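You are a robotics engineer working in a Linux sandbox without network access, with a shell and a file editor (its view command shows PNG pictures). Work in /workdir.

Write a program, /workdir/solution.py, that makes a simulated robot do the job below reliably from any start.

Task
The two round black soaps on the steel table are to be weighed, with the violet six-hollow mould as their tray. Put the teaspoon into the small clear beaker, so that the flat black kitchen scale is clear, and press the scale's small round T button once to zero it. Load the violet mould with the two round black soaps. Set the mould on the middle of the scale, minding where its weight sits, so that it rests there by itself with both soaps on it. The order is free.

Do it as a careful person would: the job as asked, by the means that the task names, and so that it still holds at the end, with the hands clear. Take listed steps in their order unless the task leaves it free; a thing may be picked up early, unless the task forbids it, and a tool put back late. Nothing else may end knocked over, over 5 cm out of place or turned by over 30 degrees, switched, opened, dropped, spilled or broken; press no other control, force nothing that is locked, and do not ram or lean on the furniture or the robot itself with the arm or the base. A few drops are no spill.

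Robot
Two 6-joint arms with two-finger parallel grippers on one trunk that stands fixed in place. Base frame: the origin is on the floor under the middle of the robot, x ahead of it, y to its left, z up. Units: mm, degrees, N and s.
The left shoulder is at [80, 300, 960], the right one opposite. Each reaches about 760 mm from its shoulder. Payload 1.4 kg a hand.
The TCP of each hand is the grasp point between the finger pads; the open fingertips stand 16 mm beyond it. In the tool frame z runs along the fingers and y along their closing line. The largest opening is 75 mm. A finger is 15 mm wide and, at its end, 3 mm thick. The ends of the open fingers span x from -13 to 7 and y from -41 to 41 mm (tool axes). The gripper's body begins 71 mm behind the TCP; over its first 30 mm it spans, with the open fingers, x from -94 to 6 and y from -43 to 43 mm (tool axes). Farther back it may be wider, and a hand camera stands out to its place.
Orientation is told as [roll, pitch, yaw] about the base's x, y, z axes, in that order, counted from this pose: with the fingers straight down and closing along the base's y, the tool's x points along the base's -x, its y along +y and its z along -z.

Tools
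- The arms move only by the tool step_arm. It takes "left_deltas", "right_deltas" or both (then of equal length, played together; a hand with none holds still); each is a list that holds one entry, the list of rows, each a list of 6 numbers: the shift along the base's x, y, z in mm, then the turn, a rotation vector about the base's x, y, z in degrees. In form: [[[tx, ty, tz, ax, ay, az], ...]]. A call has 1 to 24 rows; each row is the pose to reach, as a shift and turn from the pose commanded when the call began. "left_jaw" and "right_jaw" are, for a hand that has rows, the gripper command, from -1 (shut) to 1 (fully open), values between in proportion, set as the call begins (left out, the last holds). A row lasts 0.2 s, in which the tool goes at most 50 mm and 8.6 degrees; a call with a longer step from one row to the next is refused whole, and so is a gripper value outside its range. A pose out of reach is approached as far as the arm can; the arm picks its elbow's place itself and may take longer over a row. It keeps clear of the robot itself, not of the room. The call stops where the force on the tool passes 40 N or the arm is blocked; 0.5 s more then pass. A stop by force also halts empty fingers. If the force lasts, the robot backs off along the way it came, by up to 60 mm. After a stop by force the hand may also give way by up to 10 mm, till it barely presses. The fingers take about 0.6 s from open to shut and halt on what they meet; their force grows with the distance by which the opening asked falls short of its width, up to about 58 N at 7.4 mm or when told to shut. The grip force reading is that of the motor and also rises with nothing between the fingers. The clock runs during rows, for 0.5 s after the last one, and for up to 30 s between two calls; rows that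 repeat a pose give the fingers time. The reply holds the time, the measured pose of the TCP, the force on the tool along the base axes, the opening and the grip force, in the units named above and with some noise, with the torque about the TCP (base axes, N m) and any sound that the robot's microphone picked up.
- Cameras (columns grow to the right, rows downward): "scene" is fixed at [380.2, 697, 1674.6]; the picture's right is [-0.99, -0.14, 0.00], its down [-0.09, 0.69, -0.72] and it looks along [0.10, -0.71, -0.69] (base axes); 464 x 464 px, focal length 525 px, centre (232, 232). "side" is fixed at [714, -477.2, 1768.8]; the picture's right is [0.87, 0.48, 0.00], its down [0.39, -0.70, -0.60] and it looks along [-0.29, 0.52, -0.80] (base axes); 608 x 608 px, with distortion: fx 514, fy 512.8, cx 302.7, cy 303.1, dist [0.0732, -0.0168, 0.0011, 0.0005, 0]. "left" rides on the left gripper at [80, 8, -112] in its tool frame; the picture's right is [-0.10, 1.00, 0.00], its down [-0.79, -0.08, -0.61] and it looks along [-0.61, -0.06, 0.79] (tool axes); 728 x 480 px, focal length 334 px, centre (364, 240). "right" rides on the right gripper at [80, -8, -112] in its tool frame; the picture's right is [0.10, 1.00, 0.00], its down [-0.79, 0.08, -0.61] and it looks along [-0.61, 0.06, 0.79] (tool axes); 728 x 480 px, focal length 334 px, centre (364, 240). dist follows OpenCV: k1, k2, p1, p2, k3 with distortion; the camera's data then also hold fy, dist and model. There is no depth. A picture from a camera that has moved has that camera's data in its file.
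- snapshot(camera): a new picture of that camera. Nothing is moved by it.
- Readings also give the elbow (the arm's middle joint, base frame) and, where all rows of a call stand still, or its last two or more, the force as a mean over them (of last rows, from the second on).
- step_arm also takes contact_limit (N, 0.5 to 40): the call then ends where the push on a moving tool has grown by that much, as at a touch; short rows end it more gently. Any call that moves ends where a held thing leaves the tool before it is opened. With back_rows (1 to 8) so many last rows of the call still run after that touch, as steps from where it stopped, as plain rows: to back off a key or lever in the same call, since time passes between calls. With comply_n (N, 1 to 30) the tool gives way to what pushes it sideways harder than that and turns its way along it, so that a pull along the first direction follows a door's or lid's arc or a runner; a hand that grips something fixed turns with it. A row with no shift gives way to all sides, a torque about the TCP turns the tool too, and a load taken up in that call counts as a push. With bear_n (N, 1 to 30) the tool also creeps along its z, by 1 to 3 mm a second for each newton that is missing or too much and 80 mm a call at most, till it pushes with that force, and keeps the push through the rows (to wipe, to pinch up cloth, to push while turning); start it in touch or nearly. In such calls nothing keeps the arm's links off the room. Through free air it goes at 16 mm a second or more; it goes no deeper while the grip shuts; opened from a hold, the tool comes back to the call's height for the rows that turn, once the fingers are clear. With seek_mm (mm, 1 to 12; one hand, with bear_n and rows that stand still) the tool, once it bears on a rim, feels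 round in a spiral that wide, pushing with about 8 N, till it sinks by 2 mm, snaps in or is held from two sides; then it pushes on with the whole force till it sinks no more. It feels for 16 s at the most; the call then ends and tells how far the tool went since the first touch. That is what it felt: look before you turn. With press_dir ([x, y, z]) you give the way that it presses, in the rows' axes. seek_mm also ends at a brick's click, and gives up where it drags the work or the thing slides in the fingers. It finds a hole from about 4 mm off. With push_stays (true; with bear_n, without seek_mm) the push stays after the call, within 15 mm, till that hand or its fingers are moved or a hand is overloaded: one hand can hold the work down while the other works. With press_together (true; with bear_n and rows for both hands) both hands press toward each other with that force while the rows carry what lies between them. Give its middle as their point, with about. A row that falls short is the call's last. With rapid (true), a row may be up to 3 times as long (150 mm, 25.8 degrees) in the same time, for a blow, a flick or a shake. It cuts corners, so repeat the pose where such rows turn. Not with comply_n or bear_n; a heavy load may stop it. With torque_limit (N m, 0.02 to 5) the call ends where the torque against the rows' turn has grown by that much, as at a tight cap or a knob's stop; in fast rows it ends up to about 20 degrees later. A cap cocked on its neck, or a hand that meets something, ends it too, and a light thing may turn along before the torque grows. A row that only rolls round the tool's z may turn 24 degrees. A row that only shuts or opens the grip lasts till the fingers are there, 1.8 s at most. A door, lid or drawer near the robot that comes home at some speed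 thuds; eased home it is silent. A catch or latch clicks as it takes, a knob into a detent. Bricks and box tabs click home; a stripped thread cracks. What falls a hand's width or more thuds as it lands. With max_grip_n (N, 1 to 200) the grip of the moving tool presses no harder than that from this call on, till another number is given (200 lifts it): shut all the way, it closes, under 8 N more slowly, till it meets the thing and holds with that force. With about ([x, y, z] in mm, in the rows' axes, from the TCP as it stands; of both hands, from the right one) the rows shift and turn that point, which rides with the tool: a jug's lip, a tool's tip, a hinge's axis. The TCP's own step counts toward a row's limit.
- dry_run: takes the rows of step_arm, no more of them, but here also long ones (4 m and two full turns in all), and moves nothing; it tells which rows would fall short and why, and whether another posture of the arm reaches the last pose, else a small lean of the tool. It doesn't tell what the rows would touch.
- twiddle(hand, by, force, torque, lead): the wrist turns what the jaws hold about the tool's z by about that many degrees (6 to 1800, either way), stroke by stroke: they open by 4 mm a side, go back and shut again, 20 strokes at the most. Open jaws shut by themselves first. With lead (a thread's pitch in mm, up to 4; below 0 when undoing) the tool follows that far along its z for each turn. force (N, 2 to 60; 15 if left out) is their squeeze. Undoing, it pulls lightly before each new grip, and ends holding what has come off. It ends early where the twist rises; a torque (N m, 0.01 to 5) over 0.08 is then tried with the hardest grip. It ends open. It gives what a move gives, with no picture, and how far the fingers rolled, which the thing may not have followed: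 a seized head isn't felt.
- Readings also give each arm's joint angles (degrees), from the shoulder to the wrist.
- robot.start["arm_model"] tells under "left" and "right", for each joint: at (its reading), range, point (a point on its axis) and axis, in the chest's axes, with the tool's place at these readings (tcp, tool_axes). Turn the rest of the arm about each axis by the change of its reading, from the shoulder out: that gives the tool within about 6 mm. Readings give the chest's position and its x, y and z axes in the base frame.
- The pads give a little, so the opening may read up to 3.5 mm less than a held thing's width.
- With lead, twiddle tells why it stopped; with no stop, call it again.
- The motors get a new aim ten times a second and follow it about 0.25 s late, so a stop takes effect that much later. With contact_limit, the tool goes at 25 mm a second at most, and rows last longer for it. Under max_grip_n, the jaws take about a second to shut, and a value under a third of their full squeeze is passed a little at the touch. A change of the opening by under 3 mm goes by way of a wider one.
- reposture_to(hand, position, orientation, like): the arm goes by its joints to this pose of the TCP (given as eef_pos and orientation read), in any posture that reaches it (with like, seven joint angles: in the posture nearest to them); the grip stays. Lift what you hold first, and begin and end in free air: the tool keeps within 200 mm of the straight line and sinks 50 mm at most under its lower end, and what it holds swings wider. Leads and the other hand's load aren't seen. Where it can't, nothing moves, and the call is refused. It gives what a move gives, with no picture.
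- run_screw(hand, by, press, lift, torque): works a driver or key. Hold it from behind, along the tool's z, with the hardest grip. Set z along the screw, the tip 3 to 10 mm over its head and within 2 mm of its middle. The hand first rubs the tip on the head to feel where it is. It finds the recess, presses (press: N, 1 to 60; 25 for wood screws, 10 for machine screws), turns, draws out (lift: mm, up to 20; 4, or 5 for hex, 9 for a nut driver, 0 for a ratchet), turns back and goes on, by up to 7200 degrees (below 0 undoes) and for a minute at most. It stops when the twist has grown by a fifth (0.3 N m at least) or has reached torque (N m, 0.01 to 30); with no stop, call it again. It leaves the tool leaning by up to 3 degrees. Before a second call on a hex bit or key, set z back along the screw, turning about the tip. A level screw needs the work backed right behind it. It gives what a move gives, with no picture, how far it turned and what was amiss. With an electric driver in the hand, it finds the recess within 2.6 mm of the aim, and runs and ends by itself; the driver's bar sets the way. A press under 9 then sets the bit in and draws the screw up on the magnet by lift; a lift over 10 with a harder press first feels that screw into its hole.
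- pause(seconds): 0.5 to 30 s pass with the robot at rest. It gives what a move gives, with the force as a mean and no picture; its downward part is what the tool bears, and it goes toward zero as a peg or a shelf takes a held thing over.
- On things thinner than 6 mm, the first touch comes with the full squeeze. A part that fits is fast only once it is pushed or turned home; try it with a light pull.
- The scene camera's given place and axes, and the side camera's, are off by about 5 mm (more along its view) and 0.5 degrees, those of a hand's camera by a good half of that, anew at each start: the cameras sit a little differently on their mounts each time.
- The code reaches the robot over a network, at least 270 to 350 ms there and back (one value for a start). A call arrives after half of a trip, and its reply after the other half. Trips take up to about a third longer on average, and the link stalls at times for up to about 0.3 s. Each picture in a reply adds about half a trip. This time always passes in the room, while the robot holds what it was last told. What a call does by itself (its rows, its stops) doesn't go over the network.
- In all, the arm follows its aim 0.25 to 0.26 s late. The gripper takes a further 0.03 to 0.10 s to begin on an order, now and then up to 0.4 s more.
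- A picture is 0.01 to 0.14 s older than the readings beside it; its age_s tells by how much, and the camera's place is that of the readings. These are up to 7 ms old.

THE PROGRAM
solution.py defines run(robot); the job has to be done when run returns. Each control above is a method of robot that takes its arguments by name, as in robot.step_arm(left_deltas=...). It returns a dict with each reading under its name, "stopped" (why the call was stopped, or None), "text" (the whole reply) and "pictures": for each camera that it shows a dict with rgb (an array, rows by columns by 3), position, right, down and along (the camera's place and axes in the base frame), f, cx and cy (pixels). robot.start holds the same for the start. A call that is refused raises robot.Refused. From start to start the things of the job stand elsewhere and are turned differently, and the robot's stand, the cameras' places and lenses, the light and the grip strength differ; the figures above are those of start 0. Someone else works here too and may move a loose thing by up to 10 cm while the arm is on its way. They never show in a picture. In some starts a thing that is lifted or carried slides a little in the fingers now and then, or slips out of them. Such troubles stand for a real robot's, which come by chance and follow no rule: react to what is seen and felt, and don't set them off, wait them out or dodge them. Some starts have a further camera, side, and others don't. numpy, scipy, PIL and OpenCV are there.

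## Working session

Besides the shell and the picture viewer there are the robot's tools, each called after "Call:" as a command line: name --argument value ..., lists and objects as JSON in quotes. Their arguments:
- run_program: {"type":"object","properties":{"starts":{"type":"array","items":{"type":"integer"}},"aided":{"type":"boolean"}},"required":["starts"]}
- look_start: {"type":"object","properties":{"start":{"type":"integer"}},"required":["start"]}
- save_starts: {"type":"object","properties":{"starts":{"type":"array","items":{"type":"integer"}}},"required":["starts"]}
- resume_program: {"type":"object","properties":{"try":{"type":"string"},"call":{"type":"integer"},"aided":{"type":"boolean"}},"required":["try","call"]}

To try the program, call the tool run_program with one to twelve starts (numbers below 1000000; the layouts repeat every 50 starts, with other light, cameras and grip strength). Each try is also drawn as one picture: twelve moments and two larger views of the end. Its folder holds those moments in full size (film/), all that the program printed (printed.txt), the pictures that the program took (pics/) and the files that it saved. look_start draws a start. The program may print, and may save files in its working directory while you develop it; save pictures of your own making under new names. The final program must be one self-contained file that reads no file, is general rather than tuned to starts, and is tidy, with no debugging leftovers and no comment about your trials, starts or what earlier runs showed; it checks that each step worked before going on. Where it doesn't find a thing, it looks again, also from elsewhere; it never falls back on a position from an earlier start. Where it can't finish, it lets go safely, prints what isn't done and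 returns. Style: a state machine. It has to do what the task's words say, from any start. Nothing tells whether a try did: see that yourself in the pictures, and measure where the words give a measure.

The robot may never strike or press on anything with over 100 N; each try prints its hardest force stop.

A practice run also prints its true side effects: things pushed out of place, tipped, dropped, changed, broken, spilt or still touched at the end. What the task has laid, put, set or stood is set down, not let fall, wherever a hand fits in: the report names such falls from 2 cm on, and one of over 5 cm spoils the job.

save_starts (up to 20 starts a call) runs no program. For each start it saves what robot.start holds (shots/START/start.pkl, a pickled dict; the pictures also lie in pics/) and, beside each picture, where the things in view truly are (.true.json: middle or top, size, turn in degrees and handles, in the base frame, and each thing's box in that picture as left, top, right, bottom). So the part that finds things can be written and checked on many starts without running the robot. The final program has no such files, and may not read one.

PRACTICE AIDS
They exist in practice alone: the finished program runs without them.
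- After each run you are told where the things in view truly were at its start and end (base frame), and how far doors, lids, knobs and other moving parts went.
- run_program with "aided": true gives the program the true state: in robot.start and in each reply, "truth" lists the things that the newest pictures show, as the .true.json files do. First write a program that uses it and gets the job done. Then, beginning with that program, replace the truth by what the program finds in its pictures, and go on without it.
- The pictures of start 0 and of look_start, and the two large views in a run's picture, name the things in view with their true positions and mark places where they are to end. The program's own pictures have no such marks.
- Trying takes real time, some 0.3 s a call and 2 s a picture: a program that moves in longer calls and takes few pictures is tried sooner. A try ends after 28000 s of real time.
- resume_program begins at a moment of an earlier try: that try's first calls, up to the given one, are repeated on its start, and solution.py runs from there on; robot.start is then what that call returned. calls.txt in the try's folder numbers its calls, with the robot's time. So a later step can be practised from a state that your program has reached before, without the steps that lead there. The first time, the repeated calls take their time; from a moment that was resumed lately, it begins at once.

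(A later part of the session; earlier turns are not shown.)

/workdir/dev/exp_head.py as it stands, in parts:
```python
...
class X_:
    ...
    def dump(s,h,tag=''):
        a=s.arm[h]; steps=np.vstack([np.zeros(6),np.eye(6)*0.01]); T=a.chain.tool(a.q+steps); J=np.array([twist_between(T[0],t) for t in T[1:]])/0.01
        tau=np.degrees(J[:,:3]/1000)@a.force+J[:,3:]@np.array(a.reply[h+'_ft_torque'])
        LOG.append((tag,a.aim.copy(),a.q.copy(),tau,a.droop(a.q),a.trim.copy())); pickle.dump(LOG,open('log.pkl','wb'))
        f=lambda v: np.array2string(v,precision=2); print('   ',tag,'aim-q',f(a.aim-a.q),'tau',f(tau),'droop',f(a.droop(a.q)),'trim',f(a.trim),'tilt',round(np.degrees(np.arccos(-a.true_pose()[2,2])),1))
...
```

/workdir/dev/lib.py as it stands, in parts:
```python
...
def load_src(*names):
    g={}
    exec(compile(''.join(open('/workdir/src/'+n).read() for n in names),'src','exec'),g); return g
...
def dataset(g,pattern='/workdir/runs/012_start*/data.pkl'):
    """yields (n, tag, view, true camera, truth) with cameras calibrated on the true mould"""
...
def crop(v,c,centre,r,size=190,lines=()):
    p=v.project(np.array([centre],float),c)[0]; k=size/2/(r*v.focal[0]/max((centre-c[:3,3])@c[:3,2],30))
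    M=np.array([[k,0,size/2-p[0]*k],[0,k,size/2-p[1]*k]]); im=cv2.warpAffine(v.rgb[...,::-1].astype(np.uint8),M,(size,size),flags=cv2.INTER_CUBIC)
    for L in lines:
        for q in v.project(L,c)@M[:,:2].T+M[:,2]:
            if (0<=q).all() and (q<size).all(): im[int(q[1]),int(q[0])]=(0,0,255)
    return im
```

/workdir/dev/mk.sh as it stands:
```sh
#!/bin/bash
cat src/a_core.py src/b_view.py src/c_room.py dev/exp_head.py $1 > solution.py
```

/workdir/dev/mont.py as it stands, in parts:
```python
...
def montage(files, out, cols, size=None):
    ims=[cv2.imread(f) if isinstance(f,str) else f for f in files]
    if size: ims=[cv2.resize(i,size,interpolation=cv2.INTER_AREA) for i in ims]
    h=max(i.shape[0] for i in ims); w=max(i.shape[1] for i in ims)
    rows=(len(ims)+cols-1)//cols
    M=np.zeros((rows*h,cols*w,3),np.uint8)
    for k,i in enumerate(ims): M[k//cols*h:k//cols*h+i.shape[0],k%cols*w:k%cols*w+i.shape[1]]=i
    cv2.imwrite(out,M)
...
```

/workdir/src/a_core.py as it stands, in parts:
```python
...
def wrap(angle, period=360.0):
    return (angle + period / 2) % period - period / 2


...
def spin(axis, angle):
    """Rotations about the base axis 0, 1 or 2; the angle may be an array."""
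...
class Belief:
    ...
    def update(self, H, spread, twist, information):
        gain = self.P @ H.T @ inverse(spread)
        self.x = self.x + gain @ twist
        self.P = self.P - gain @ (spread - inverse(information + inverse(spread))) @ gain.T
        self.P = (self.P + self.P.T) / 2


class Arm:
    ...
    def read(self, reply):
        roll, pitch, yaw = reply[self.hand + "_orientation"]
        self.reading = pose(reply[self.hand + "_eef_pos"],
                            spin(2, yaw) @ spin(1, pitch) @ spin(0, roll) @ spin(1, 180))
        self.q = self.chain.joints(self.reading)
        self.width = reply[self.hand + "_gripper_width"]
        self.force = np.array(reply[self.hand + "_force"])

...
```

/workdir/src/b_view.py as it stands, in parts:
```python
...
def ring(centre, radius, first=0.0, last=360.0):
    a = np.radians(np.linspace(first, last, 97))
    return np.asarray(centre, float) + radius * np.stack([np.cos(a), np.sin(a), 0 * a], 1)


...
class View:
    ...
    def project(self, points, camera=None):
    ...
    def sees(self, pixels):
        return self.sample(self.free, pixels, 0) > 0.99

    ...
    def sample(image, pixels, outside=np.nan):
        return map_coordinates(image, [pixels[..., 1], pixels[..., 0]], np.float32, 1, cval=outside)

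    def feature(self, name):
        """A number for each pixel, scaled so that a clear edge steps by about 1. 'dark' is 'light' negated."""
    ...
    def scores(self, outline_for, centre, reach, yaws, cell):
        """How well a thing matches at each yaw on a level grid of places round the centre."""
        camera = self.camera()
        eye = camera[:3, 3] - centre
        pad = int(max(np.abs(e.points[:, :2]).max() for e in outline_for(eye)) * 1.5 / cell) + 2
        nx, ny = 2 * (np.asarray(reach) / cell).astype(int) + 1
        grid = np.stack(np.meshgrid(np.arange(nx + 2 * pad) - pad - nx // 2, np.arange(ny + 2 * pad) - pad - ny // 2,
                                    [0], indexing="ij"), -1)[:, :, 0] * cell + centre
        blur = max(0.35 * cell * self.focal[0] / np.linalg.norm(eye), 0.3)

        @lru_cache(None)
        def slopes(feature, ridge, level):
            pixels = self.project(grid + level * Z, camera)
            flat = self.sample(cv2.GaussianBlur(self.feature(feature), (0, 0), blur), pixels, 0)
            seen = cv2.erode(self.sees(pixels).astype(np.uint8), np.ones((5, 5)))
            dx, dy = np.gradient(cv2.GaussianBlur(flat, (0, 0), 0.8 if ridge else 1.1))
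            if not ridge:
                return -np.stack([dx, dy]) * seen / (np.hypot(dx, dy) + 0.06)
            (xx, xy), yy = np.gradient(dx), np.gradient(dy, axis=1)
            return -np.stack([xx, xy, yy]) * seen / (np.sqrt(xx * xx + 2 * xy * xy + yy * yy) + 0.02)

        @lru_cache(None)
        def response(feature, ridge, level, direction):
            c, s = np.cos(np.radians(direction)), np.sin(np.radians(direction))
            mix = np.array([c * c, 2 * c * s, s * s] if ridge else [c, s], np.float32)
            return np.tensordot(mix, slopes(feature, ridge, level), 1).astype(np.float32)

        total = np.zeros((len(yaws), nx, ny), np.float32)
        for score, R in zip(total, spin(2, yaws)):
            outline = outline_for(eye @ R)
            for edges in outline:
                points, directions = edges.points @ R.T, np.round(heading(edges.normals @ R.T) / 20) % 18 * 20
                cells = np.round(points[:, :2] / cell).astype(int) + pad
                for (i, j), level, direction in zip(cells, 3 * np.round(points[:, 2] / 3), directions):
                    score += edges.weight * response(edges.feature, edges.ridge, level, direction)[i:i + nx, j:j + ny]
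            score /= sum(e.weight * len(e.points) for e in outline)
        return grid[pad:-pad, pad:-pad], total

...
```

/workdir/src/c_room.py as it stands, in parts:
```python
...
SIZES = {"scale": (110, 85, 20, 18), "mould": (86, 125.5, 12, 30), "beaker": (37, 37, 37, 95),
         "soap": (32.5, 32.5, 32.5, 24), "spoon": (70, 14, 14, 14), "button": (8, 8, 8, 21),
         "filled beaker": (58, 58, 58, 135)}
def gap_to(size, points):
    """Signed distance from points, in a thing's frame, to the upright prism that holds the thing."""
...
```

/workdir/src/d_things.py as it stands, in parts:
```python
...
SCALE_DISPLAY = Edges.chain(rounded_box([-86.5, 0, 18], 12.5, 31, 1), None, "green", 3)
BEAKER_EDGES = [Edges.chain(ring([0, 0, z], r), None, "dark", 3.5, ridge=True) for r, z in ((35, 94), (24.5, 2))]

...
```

```bash
cd /workdir/dev; for k in beaker soap spoon; do (python3 t.py $k > /tmp/$k.txt) & done; wait; for k in beaker soap spoon; do echo == $k; cat /tmp/$k.txt; done
```

```text
== beaker
scene fixed 1:0.30/0.26 11:0.35/0.23 14:0.40/0.25(3,0) 18:0.50/0.24 21:0.39/0.26(5,0) 23:0.49/0.32 26:0.64/0.24 29:0.29/0.23 35:0.48/0.25(4,0) 4:0.60/0.29 44:0.20/0.24!! 8:0.26/0.24(3,0)
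side fixed 1:0.36/0.26 11:0.43/0.22 14:0.48/0.24 18:0.38/0.26 21:0.33/0.23 23:0.55/0.30 26:0.42/0.21 29:0.35/0.22 35:0.31/0.25 4:0.47/0.30 44:0.37/0.27 8:0.59/0.24(3,0)
left beaker 1:0.33/0.17 11:0.24/0.21 14:0.29/0.19 18:0.23/0.21(6,0) 21:0.44/0.21 23:0.27/0.17(4,0) 26:0.21/0.20(6,0) 29:0.28/0.19 35:0.36/0.20 4:0.25/0.21 44:0.23/0.16 8:0.31/0.19
left beaker region 11:0.23/0.20 14:0.24/0.19(7,0) 18:0.34/0.23 21:0.41/0.21 23:0.26/0.18 26:0.24/0.21 29:0.43/0.24(4,0) 4:0.31/0.20 44:0.27/0.15 8:0.30/0.18
right first 11:0.15/0.19(4,0)!! 14:0.09/0.16(6,0)!! 18:0.12/0.18!! 21:0.08/0.20(7,0)!! 23:0.16/0.18(3,0)!! 26:0.10/0.19(5,0)!! 35:0.13/0.19(7,0)!!
left first 14:0.25/0.16 23:0.14/0.16!!
left scale 14:0.15/0.16!!
left spoon hover 14:0.24/0.16
right soaps 14:0.03/0.11(7,0)!!
0.05535626411437988
== soap
scene fixed 1:0.63/0.66!! 11:0.68/0.73!! 14:0.69/0.65 18:0.60/0.69(4,0)!! 21:0.61/0.61!! 23:0.73/0.71 26:0.73/0.70(4,0) 29:0.74/0.67 35:0.76/0.67 4:0.67/0.67 44:0.65/0.66!! 8:0.71/0.61
side fixed 1:0.66/0.62 11:0.67/0.64 14:0.66/0.71!! 18:0.68/0.54 21:0.78/0.54 23:0.48/0.64(4,0)!! 26:0.66/0.57 29:0.73/0.56 35:0.72/0.70 4:0.67/0.62 44:0.55/0.59!! 8:0.72/0.67
left first 1:0.66/0.67!! 11:0.66/0.67!! 14:0.63/0.67!! 18:0.59/0.66(4,0)!! 21:0.62/0.69(4,0)!! 23:0.61/0.64!! 26:0.53/0.61(6,0)!! 29:0.50/0.69(4,0)!! 35:0.66/0.64(4,0) 4:0.61/0.61 44:0.61/0.64!! 8:0.52/0.65!!
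left scale 1:0.37/0.59!! 11:0.29/0.59(6,0)!! 14:0.24/0.59(4,0)!! 18:0.15/0.41(7,0)!! 21:0.38/0.61!! 23:0.28/0.54!! 26:0.30/0.50(6,0)!! 35:0.34/0.59!! 4:0.29/0.54(4,0)!! 44:0.28/0.54(4,0)!! 8:0.13/0.52(7,0)!!
right first 1:0.73/0.58 11:0.74/0.57 14:0.75/0.60 18:0.72/0.59 21:0.72/0.64 23:0.73/0.52 26:0.73/0.58 29:0.71/0.64 35:0.75/0.60 4:0.72/0.58 44:0.72/0.55 8:0.72/0.58
right soaps 1:0.74/0.46 11:0.75/0.41 14:0.75/0.46 18:0.73/0.45 21:0.72/0.50 23:0.74/0.37 26:0.73/0.39 29:0.74/0.47 35:0.76/0.49 4:0.74/0.47 44:0.74/0.41 8:0.73/0.46
right soap hover 1:0.76/0.47 1:0.59/0.39 11:0.77/0.43 11:0.57/0.38 14:0.78/0.49 14:0.57/0.38(4,0) 18:0.77/0.46 18:0.60/0.37 21:0.77/0.49 21:0.60/0.38 23:0.77/0.44 23:0.57/0.30 26:0.77/0.45 26:0.58/0.35 29:0.76/0.46 29:0.46/0.41(4,0) 35:0.78/0.51 35:0.57/0.48(4,0) 4:0.77/0.47 4:0.52/0.36(4,0) 44:0.77/0.46 44:0.60/0.37 8:0.77/0.46 8:0.61/0.35
left beaker 11:0.46/0.55!! 14:0.22/0.32(6,0)!! 18:0.46/0.51!! 21:0.32/0.60!! 23:0.13/0.29(4,0)!! 26:0.27/0.45(6,0)!! 29:0.46/0.55!! 35:0.51/0.50 4:0.48/0.52!! 8:0.38/0.49!!
left beaker region 18:0.30/0.48(4,0)!! 21:0.27/0.56(4,0)!! 26:0.26/0.49(6,0)!! 29:0.32/0.51!! 8:0.28/0.50(4,0)!!
left spoon hover 18:0.36/0.60(4,0)!! 21:0.12/0.36(6,0)!! 29:0.45/0.56!! 35:0.18/0.42(4,0)!! 8:0.31/0.48(6,0)!!
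0.04227161407470703
== spoon
scene fixed 1:0.69/0.55 11:0.74/0.60 14:0.45/0.58(5,7)!! 18:0.75/0.56 21:0.79/0.59 23:0.78/0.61 26:0.77/0.57 29:0.79/0.57 35:0.77/0.61 4:0.72/0.56(3,0) 44:0.32/0.53(8,0)!! 8:0.74/0.57
side fixed 1:0.66/0.60(4,0) 11:0.81/0.55(5,3) 14:0.81/0.55 18:0.81/0.64 21:0.73/0.63 23:0.61/0.60 26:0.52/0.59!! 29:0.81/0.65(5,3) 35:0.79/0.61 4:0.34/0.62(5,-4)!! 44:0.78/0.62 8:0.76/0.54
left first 1:0.69/0.46 11:0.69/0.52 14:0.66/0.45 18:0.63/0.52 21:0.71/0.51(4,0) 23:0.68/0.44 26:0.56/0.44 29:0.80/0.49 35:0.75/0.52 4:0.63/0.53 44:0.77/0.46 8:0.67/0.53
left scale 1:0.49/0.36 11:0.70/0.51 14:0.45/0.31(5,-1) 18:0.73/0.44(6,0) 21:0.68/0.51 23:0.62/0.38 26:0.40/0.36 29:0.79/0.50(4,-1) 35:0.77/0.63 4:0.63/0.48 44:0.73/0.46 8:0.62/0.49
left beaker region 1:0.50/0.33(4,4) 11:0.66/0.50 14:0.75/0.58 18:0.70/0.48(5,0) 21:0.55/0.51 23:0.59/0.35 26:0.41/0.37(3,-2) 29:0.72/0.43(4,-1) 35:0.75/0.59 4:0.59/0.46(5,-4) 44:0.70/0.41 8:0.59/0.51
left beaker 1:0.40/0.52(5,4)!! 11:0.47/0.47(6,-1)!! 14:0.67/0.50(6,-1) 18:0.62/0.48(8,0) 21:0.56/0.50(4,0) 23:0.41/0.29 26:0.35/0.34(4,-2) 29:0.52/0.38(5,-1) 35:0.36/0.55(4,-4)!! 44:0.52/0.48(3,4) 8:0.51/0.60!!
left spoon hover 1:0.48/0.41(4,0) 11:0.48/0.46 14:0.68/0.52 18:0.78/0.52 21:0.64/0.51 23:0.41/0.26(3,2) 26:0.37/0.33(5,-6) 29:0.77/0.48 35:0.56/0.39 4:0.51/0.49 44:0.74/0.48
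right soaps 1:0.45/0.49!! 11:0.54/0.45 23:0.55/0.45(7,-2) 26:0.49/0.44(7,-170) 35:0.55/0.51 4:0.50/0.52(6,4)!! 44:0.42/0.47(3,-4)!!
right soap hover 1:0.21/0.34(5,-156)!!
right first 11:0.53/0.64(0,7)!! 14:0.64/0.64(1,7)!! 18:0.76/0.65(5,-4) 21:0.68/0.65 23:0.73/0.62(5,2) 26:0.70/0.64 29:0.82/0.67 35:0.59/0.67!! 4:0.60/0.62!! 44:0.80/0.61(4,0) 8:0.68/0.64(1,-6)
0.14952635765075684
```

```bash
cd /workdir/dev; cat > t2.py <<'E'
from lib import *; from mont import montage
g=load_src('a_core.py','b_view.py','c_room.py','d_things.py'); globals().update(g)
ims=[];ims2=[]
for n,tag,v,c,T in dataset(g):
    if tag in('left beaker','left beaker region','scene fixed') and n in(1,11,18,26,44,8):
        B=np.r_[T['beaker'][0]['centre'][:2],900.]
        ims.append(crop(v,c,B+[0,0,48],70,220,[B+e.points[::3] for e in BEAKER_EDGES]))
montage(ims,'m.png',6)
E
python3 t2.py
```

```text
(no output)
```

View /workdir/dev/m.png

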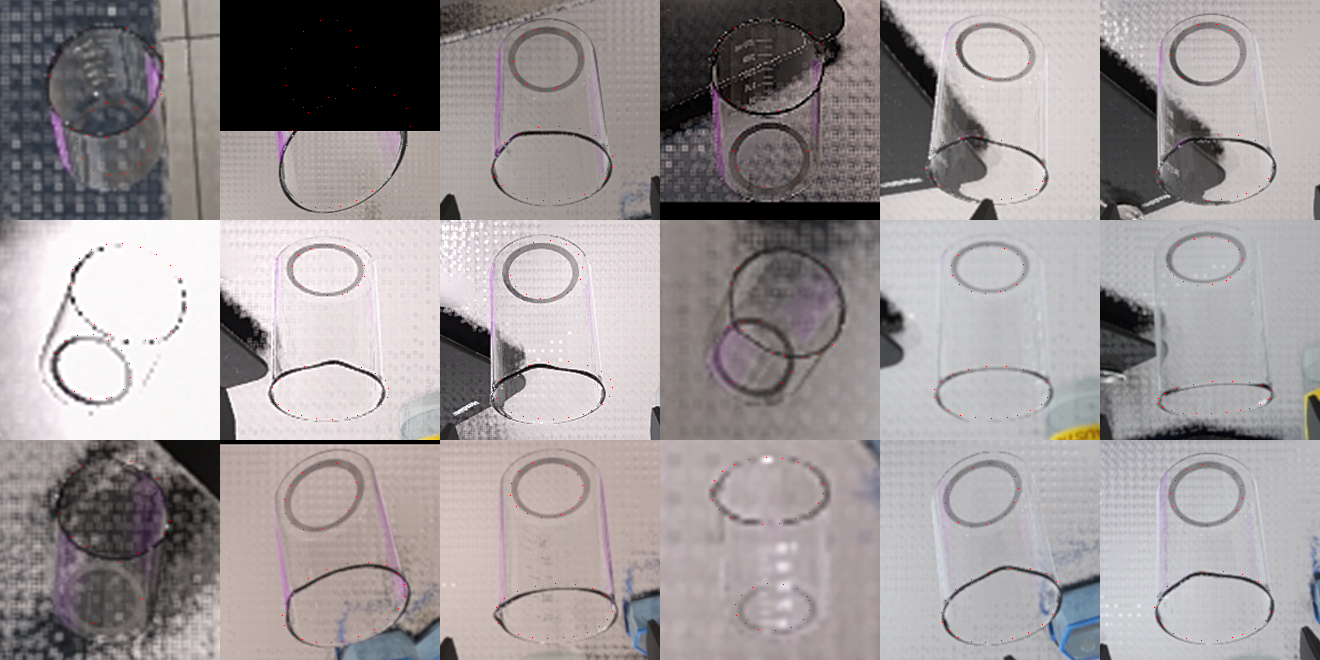

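```bash
cd /workdir; python3 - <<'E'
s=open('src/b_view.py').read()
a=s.index('        @lru_cache(None)\n        def slopes'); b=s.index('        total = np.zeros((len(yaws)')
s=s[:a]+'''        @lru_cache(None)
        def flat(feature, level):
            pixels = self.project(grid + level * Z, camera)
            return (self.sample(cv2.GaussianBlur(self.feature(feature), (0, 0), blur), pixels, 0),
                    cv2.erode(self.sees(pixels).astype(np.uint8), np.ones((5, 5))))

        @lru_cache(None)
        def response(feature, ridge, level, direction):
            image, seen = flat(feature, level)
            across, along = np.tensordot(spin(2, -direction)[:2, :2], np.mgrid[-5:6, -5:6], 1)

            def strip(offset):
                kernel = np.exp(-0.5 * ((across - offset) / TUNE[0]) ** 2 - 0.5 * (along / TUNE[1]) ** 2)
                return cv2.filter2D(image, -1, kernel / kernel.sum())

            if ridge:
                step = strip(0) - np.maximum(strip(-TUNE[2]), strip(TUNE[2]))
                step = np.maximum(step, -TUNE[5]*TUNE[3])
                return seen * step / (np.abs(step) + TUNE[3])
            step = strip(-1.3) - strip(1.3)
            return seen * step / (np.abs(step) + TUNE[4])

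'''+s[b:]
open('src/b_view.py','w').write(s)
E
cd dev; cat > cache.py <<'E'
from lib import *
g=load_src('a_core.py','b_view.py','c_room.py'); out=[]
for n,tag,v,c,T in dataset(g):
    out.append((n,tag,dict(rgb=v.rgb.astype(np.uint8),free=v.free,focal=v.focal,centre=v.centre,distortion=v.distortion),c,T))
pickle.dump(out,open('/tmp/views.pkl','wb'))
E
python3 cache.py; cat >> lib.py <<'E'
def cached(g,tags=None):
    for n,tag,d,c,T in pickle.load(open('/tmp/views.pkl','rb')):
        if tags and tag not in tags: continue
        v=g['View'].__new__(g['View']); v.__dict__.update(d); v.rgb=v.rgb.astype(np.float32); v.features={}; v.camera=lambda x=None,c=c: c; v.arm=None
        yield n,tag,v,c,T
E
cat > t2.py <<'E'
from lib import *; import time
g=load_src('a_core.py','b_view.py','c_room.py','d_things.py'); globals().update(g)
V=list(cached(g,('scene fixed','side fixed','left beaker','left beaker region')))
for tune,cell in eval(sys.argv[1]):
    g['TUNE']=tune; res={}
    for n,tag,v,c,T in V:
        t=np.r_[T['beaker'][0]['centre'][:2],900]
        if not v.sees(v.project(t[None]+[[0,0,0],[0,0,95]])).all(): continue
        G,S=v.scores(beaker_outline,np.array([590,330,900.]),(200,220),[0],cell); B=S[0]; d=np.linalg.norm(G-t,axis=-1)
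        res.setdefault(tag,[]).append((B[d<8].max(),B[d>15].max()))
    print(tune,cell,' | '.join(f'{k}: mean {np.mean(v,0)[0]:.2f}/{np.mean(v,0)[1]:.2f} min {np.min(v,0)[0]:.2f} maxf {np.max(v,0)[1]:.2f} mm {np.min(np.array(v)@[1,-1]):.2f}' for k,v in res.items()))
E
python3 t2.py "[((.6,1.8,2.5,c,.12,f),1.5) for c in (.02,.05) for f in (.3,1,9)]" & python3 t2.py "[((s,1.8,d,.03,.12,.5),cell) for s,d,cell in ((.6,2,1.5),(.6,3,1.5),(.9,3,1.5),(.6,3,1.),(1.,3.5,1.),(.6,2,2.))]"; wait
```

```text
(0.6, 1.8, 2.5, 0.02, 0.12, 0.3) 1.5 scene fixed: mean 0.37/0.16 min 0.09 maxf 0.22 mm -0.11 | side fixed: mean 0.36/0.10 min 0.29 maxf 0.28 mm 0.03 | left beaker: mean 0.36/0.11 min 0.23 maxf 0.15 mm 0.14 | left beaker region: mean 0.38/0.10 min 0.28 maxf 0.13 mm 0.16
(0.6, 1.8, 2.5, 0.02, 0.12, 1) 1.5 scene fixed: mean 0.28/0.07 min -0.08 maxf 0.12 mm -0.18 | side fixed: mean 0.27/0.03 min 0.19 maxf 0.18 mm 0.01 | left beaker: mean 0.26/0.06 min 0.15 maxf 0.08 mm 0.08 | left beaker region: mean 0.27/0.06 min 0.17 maxf 0.08 mm 0.10
(0.6, 1.8, 2.5, 0.02, 0.12, 9) 1.5 scene fixed: mean 0.21/0.04 min -0.27 maxf 0.08 mm -0.35 | side fixed: mean 0.20/0.01 min 0.07 maxf 0.12 mm -0.05 | left beaker: mean 0.14/0.05 min 0.06 maxf 0.07 mm 0.00 | left beaker region: mean 0.16/0.04 min 0.06 maxf 0.06 mm 0.03
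(0.6, 1.8, 2.5, 0.05, 0.12, 0.3) 1.5 scene fixed: mean 0.27/0.09 min 0.03 maxf 0.13 mm -0.08 | side fixed: mean 0.26/0.06 min 0.18 maxf 0.19 mm 0.04 | left beaker: mean 0.29/0.07 min 0.17 maxf 0.09 mm 0.11 | left beaker region: mean 0.30/0.07 min 0.20 maxf 0.09 mm 0.13
(0.6, 1.8, 2.5, 0.05, 0.12, 1) 1.5 scene fixed: mean 0.20/0.04 min -0.12 maxf 0.07 mm -0.19 | side fixed: mean 0.19/0.02 min 0.10 maxf 0.10 mm 0.02 | left beaker: mean 0.20/0.05 min 0.10 maxf 0.07 mm 0.05 | left beaker region: mean 0.21/0.04 min 0.10 maxf 0.07 mm 0.06
(0.6, 1.8, 2.5, 0.05, 0.12, 9) 1.5 scene fixed: mean 0.16/0.03 min -0.24 maxf 0.06 mm -0.29 | side fixed: mean 0.17/0.02 min 0.07 maxf 0.09 mm -0.02 | left beaker: mean 0.12/0.05 min 0.05 maxf 0.06 mm -0.01 | left beaker region: mean 0.14/0.03 min 0.05 maxf 0.06 mm 0.02
(0.6, 1.8, 2, 0.03, 0.12, 0.5) 1.5 scene fixed: mean 0.20/0.05 min -0.05 maxf 0.09 mm -0.12 | side fixed: mean 0.19/0.02 min 0.11 maxf 0.14 mm 0.07 | left beaker: mean 0.20/0.06 min 0.07 maxf 0.07 mm 0.02 | left beaker region: mean 0.22/0.05 min 0.12 maxf 0.06 mm 0.09
(0.6, 1.8, 3, 0.03, 0.12, 0.5) 1.5 scene fixed: mean 0.36/0.14 min 0.02 maxf 0.20 mm -0.15 | side fixed: mean 0.37/0.08 min 0.25 maxf 0.24 mm 0.00 | left beaker: mean 0.36/0.09 min 0.24 maxf 0.12 mm 0.16 | left beaker region: mean 0.37/0.08 min 0.26 maxf 0.11 mm 0.16
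(0.9, 1.8, 3, 0.03, 0.12, 0.5) 1.5 scene fixed: mean 0.33/0.11 min -0.01 maxf 0.18 mm -0.15 | side fixed: mean 0.35/0.07 min 0.20 maxf 0.21 mm -0.01 | left beaker: mean 0.34/0.08 min 0.22 maxf 0.10 mm 0.14 | left beaker region: mean 0.35/0.07 min 0.23 maxf 0.11 mm 0.14
(0.6, 1.8, 3, 0.03, 0.12, 0.5) 1.0 scene fixed: mean 0.21/0.05 min -0.02 maxf 0.11 mm -0.10 | side fixed: mean 0.21/0.03 min 0.11 maxf 0.17 mm 0.03 | left beaker: mean 0.26/0.07 min 0.13 maxf 0.10 mm 0.07 | left beaker region: mean 0.28/0.05 min 0.16 maxf 0.08 mm 0.12
(1.0, 1.8, 3.5, 0.03, 0.12, 0.5) 1.0 scene fixed: mean 0.25/0.07 min -0.01 maxf 0.15 mm -0.11 | side fixed: mean 0.25/0.04 min 0.17 maxf 0.20 mm 0.00 | left beaker: mean 0.28/0.07 min 0.17 maxf 0.10 mm 0.12 | left beaker region: mean 0.30/0.06 min 0.20 maxf 0.09 mm 0.14
(0.6, 1.8, 2, 0.03, 0.12, 0.5) 2.0 scene fixed: mean 0.28/0.09 min -0.03 maxf 0.15 mm -0.17 | side fixed: mean 0.28/0.05 min 0.15 maxf 0.15 mm -0.00 | left beaker: mean 0.27/0.07 min 0.15 maxf 0.09 mm 0.07 | left beaker region: mean 0.27/0.06 min 0.16 maxf 0.08 mm 0.10
```

```bash
cd /workdir/dev; cat > t2.py <<'E'
from lib import *; import time
from scipy.optimize import minimize
g=load_src('a_core.py','b_view.py','c_room.py','d_things.py'); globals().update(g)
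V=list(cached(g,('side fixed','left beaker','left beaker region')))
# per start: triangulate each ring freely (x,y,z,r)
for n in sorted({x[0] for x in V}):
    W=[(v,c,T) for m,tag,v,c,T in V if m==n]; T=W[-1][2]; t=np.r_[T['beaker'][0]['centre'][:2],900]
    W=[w for w in W if w[2]['beaker'][0]['centre']==T['beaker'][0]['centre']]
    out=[]
    for r0,z0,hw in((35,94,2.5),(24.5,2,4)):
        def f(p):
            tot=0
            for v,c,_ in W:
                F=v.feature('dark'); s=[v.sample(F,v.project(ring(t+p[:3],p[3]+d),c)) for d in(-hw,0,hw)]
                tot+=np.nansum(np.tanh((s[1]-(s[0]+s[2])/2)/.2))
            return -tot/97/len(W)
        b=min((minimize(f,[dx,dy,z0+dz,r0],method='Nelder-Mead',options=dict(initial_simplex=np.array([dx,dy,z0+dz,r0])+np.vstack([np.zeros(4),np.eye(4)*1.5]),xatol=.1,fatol=1e-3)) for dx in(-2,2) for dy in(-2,2) for dz in (-2,2)),key=lambda r:r.fun)
        out.append(f'{b.x} {-b.fun:.2f}')
    print(n,len(W),T['beaker'][0]['yaw'],*out)
E
python3 t2.py
```

```text
1 3 13.0 [ 2.2 -1.7 95.6 34.7] 0.50 [ 2.1 -1.4  0.5 23.9] 0.43
4 3 -51.0 [ 1.7 -1.  94.8 35. ] 0.47 [ 0.9 -0.4 -0.2 24.2] 0.77
8 3 -14.0 [ 2.2 -0.5 94.2 34.8] 0.49 [ 2.  -0.5 -1.1 24.2] 0.82
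11 3 -10.0 [ 2.2 -0.1 94.8 34.8] 0.50 [ 1.7  0.3  0.3 24.1] 0.79
14 3 -73.0 [ 0.3 -0.2 97.1 34.4] 0.35 [ 0.5 -0.3  1.6 24.5] 0.41
18 3 -34.0 [-0.8 -2.5 95.1 34.7] 0.30 [-1.2 -3.3  1.7 23.7] 0.65
21 3 -71.0 [ 1.1 -2.7 95.1 34.5] 0.39 [ 1.1 -2.5  0.8 23.8] 0.76
23 1 44.0 [-3.5  5.6 98.6 35. ] 0.38 [-23.6   8.2  19.3  20.9] 0.74
26 3 130.0 [ 0.1  0.6 94.7 34.9] 0.32 [ 0.1  0.6 -0.6 24. ] 0.61
29 3 45.0 [-0.7 -2.3 96.1 34.3] 0.55 [-1.3 -1.7  3.  23.7] 0.68
35 3 16.0 [ 1.5 -0.3 95.4 34.9] 0.66 [-6.   2.7 10.4 23.3] 0.43
44 3 56.0 [ 1.8  2.  95.9 35.3] 0.39 [ 1.   1.7  0.4 24.2] 0.69
```

```bash
cd /workdir; python3 - <<'E'
s=open('src/b_view.py').read()
s=s.replace("(across - offset) / TUNE[0]","(across - offset) / 0.6").replace("along / TUNE[1]","along / 1.8")
s=s.replace('''                step = strip(0) - np.maximum(strip(-TUNE[2]), strip(TUNE[2]))
                step = np.maximum(step, -TUNE[5]*TUNE[3])
                return seen * step / (np.abs(step) + TUNE[3])
            step = strip(-1.3) - strip(1.3)
            return seen * step / (np.abs(step) + TUNE[4])
''','''                rise = np.maximum(strip(0) - np.maximum(strip(-3), strip(3)), -0.01)
            else:
                rise = (strip(-1.3) - strip(1.3)) / 5
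            return seen * rise / (np.abs(rise) + 0.03)
''')
open('src/b_view.py','w').write(s)
s=open('src/d_things.py').read()
s=s.replace("((35, 94), (24.5, 2))","((34.8, 95), (24, 0.5))")
open('src/d_things.py','w').write(s)
E
cd dev; cat > t.py <<'E'
from lib import *; import time
g=load_src('a_core.py','b_view.py','c_room.py','d_things.py'); globals().update(g)
TAGS={'mould':('scene fixed','side fixed','left first','right first','right soaps'),'scale':('scene fixed','side fixed','left first','left scale','right first'),'beaker':('scene fixed','side fixed','left beaker','left beaker region'),'soap':('scene fixed','side fixed','right first','right soaps'),'spoon':('scene fixed','left first','left scale')}
for kind in sys.argv[1:]:
  print('==',kind)
  P={'mould':(mould_outline,'mould',0,np.arange(-90,90,3),3.),'scale':(scale_outline,'scale',0,np.arange(-180,180,4),3.),'beaker':(beaker_outline,'beaker',0,[0],1.5),'soap':(soap_outline,'soap',0,[0],2.),'spoon':(spoon_outline,'teaspoon',18,np.arange(-180,180,4),1.5)}[kind]
  res={}
  for n,tag,v,c,T in cached(g,TAGS[kind]):
    tr=[np.r_[t['centre'][:2],900+P[2]] for t in T[P[1]]]
    if not any(v.sees(v.project(t[None]+[0,0,10]))[0] for t in tr): continue
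    if kind=='spoon': ce,re=np.r_[T['scale'][0]['centre'][:2],918],(130,110)
    elif 'fixed' in tag: ce,re=np.array([590,0,900.]),(210,520)
    else: ce,re=tr[0]+[30,20,0],(220,220)
    G,S=v.scores(P[0],ce,re,P[3],P[4]); B=S.max(0); Yw=np.array(P[3])[S.argmax(0)]
    if kind in('soap','beaker'):
        for k in('scale','mould'): B[gap_to(SIZES[k],(G-T[k][0]['centre'])*[1,1,0]-[0,0,50])<25]=-9
    d=np.min([np.linalg.norm(G-t,axis=-1) for t in tr],0); near=d<8
    k=np.where(near,B,-9).argmax(); far=np.where(d>20,B,-9); kf=far.argmax()
    ye=wrap(Yw.flat[k]-(T[P[1]][0]['yaw'] if kind=='spoon' else 0)) if kind in('spoon','scale','mould') else 0
    res.setdefault(tag,[]).append(f'{n}:{B.flat[k]:.2f}/{far.max():.2f}'+(f'({d.flat[k]:.0f},{ye:.0f})' if d.flat[k]>5 or abs(ye)>4 else '')+(f'!!{(G.reshape(-1,3)[kf]-T["scale"][0]["centre"])[:2].round()}' if far.max()>B.flat[k] else ''))
  for k,v in res.items(): print(k,' '.join(v))
E
python3 t.py mould beaker soap >/tmp/a.txt & python3 t.py scale spoon; wait; cat /tmp/a.txt
```

```text
== scale
scene fixed 1:0.70/0.51 11:0.51/0.52(6,-4)!![-55. -75.] 14:0.66/0.52 18:0.77/0.57 21:0.77/0.62 23:0.77/0.61 26:0.75/0.53 29:0.76/0.60 35:0.78/0.58 4:0.46/0.53(1,-180)!![ -64. -319.] 44:0.53/0.54!![-18. -69.] 8:0.74/0.50
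side fixed 1:0.63/0.53 11:0.76/0.60 14:0.79/0.54 18:0.76/0.54 21:0.76/0.53 23:0.61/0.57 26:0.77/0.53 29:0.57/0.54 35:0.79/0.57 4:0.72/0.54 44:0.78/0.61 8:0.75/0.56
left first 1:0.54/0.44 11:0.58/0.46 14:0.63/0.43 18:0.50/0.45 21:0.47/0.48!![-105.  -82.] 23:0.64/0.47 26:0.64/0.49 29:0.53/0.46 35:0.58/0.45 4:0.59/0.44 44:0.69/0.48 8:0.62/0.51
left scale 1:0.66/0.46 11:0.65/0.43 14:0.68/0.41 18:0.53/0.46 21:0.62/0.44 23:0.67/0.52 26:0.54/0.46 29:0.57/0.46 35:0.65/0.39 4:0.67/0.43 44:0.61/0.48 8:0.51/0.45
right first 1:0.56/0.46 11:0.57/0.44 14:0.54/0.45 18:0.66/0.50 21:0.66/0.45(7,-4) 23:0.58/0.42 26:0.67/0.44 29:0.62/0.43 35:0.57/0.48 4:0.60/0.42 44:0.61/0.45 8:0.65/0.43
== spoon
scene fixed 1:0.75/0.52 11:0.76/0.50 14:0.26/0.40!![ 74. -88.] 18:0.82/0.60 21:0.81/0.56 23:0.74/0.51 26:0.80/0.57 29:0.85/0.54 35:0.86/0.65 4:0.80/0.59 44:0.19/0.44(4,-180)!![93. 27.] 8:0.81/0.60
left first 1:0.73/0.51 11:0.73/0.54 14:0.68/0.46 18:0.66/0.57 21:0.75/0.54 23:0.72/0.47 26:0.60/0.48 29:0.83/0.51 35:0.80/0.52 4:0.67/0.57 44:0.80/0.50 8:0.70/0.55
left scale 1:0.52/0.40 11:0.72/0.56 14:0.50/0.36 18:0.77/0.48(6,0) 21:0.72/0.55 23:0.67/0.42 26:0.43/0.40 29:0.82/0.54 35:0.81/0.67 4:0.66/0.52 44:0.77/0.50 8:0.66/0.52
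== mould
scene fixed 1:0.83/0.57 11:0.80/0.57 14:0.87/0.62 18:0.87/0.60 21:0.88/0.67 23:0.81/0.57 26:0.84/0.60 29:0.87/0.60 35:0.84/0.64 4:0.85/0.61 44:0.78/0.54 8:0.70/0.53
side fixed 1:0.82/0.56 11:0.85/0.60 14:0.85/0.60 18:0.51/0.40 21:0.83/0.59 23:0.83/0.61 26:0.75/0.53 29:0.81/0.56 35:0.85/0.58 4:0.81/0.58 44:0.85/0.62 8:0.84/0.60
left first 1:0.77/0.53 11:0.74/0.50 14:0.70/0.47 18:0.68/0.50 21:0.89/0.59 23:0.70/0.47 26:0.62/0.46 29:0.64/0.51 35:0.79/0.52 4:0.61/0.43 44:0.78/0.53 8:0.61/0.44
right first 1:0.75/0.55 11:0.72/0.51 14:0.76/0.52 18:0.75/0.51 21:0.80/0.57 23:0.66/0.45 26:0.78/0.52 29:0.77/0.53 35:0.75/0.55 4:0.62/0.43 44:0.75/0.52 8:0.75/0.52
right soaps 1:0.63/0.46 11:0.54/0.38 14:0.59/0.42 18:0.44/0.37 21:0.49/0.40 23:0.52/0.36 26:0.42/0.34 29:0.46/0.38 35:0.62/0.45 4:0.40/0.30 44:0.57/0.40 8:0.43/0.35
== beaker
scene fixed 1:0.11/0.23!![-44. 285.] 11:0.55/0.18 14:0.53/0.29 18:0.60/0.23 21:0.52/0.19 23:0.47/0.19 26:0.69/0.18 29:0.26/0.22 35:0.65/0.22 4:0.63/0.24 44:0.10/0.20(7,0)!![140. 232.] 8:0.38/0.17
side fixed 1:0.50/0.24 11:0.64/0.17 14:0.46/0.26 18:0.56/0.15 21:0.55/0.12 23:0.78/0.24 26:0.58/0.14 29:0.43/0.16 35:0.32/0.27 4:0.58/0.17 44:0.42/0.19 8:0.74/0.23
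left beaker 1:0.83/0.13 11:0.61/0.11 14:0.66/0.09 18:0.60/0.11(6,0) 21:0.48/0.10 23:0.43/0.11 26:0.57/0.09 29:0.78/0.12 35:0.85/0.08 4:0.64/0.12 44:0.63/0.15 8:0.80/0.14
left beaker region 11:0.60/0.11 14:0.55/0.13 18:0.73/0.10 21:0.52/0.14 23:0.58/0.10 26:0.67/0.09 29:0.87/0.10 4:0.82/0.12 44:0.69/0.08 8:0.72/0.10
== soap
scene fixed 1:0.66/0.48 11:0.73/0.44 14:0.75/0.49 18:0.64/0.62 21:0.65/0.57 23:0.76/0.55 26:0.77/0.57 29:0.78/0.54 35:0.79/0.49 4:0.71/0.55 44:0.67/0.51 8:0.75/0.66
side fixed 1:0.69/0.48 11:0.72/0.54 14:0.70/0.48 18:0.72/0.59 21:0.81/0.58 23:0.52/0.52!![-106. -458.] 26:0.70/0.51 29:0.76/0.48 35:0.76/0.50 4:0.71/0.47 44:0.59/0.54 8:0.76/0.51
right first 1:0.77/0.44 11:0.78/0.43 14:0.79/0.43 18:0.76/0.46 21:0.75/0.48 23:0.76/0.45 26:0.77/0.51 29:0.75/0.48 35:0.78/0.43 4:0.75/0.44 44:0.75/0.46 8:0.75/0.47
right soaps 1:0.78/0.37 11:0.79/0.35 14:0.79/0.35 18:0.77/0.41 21:0.76/0.42 23:0.78/0.37 26:0.76/0.43 29:0.78/0.39 35:0.79/0.37 4:0.78/0.39 44:0.78/0.38 8:0.76/0.40
```

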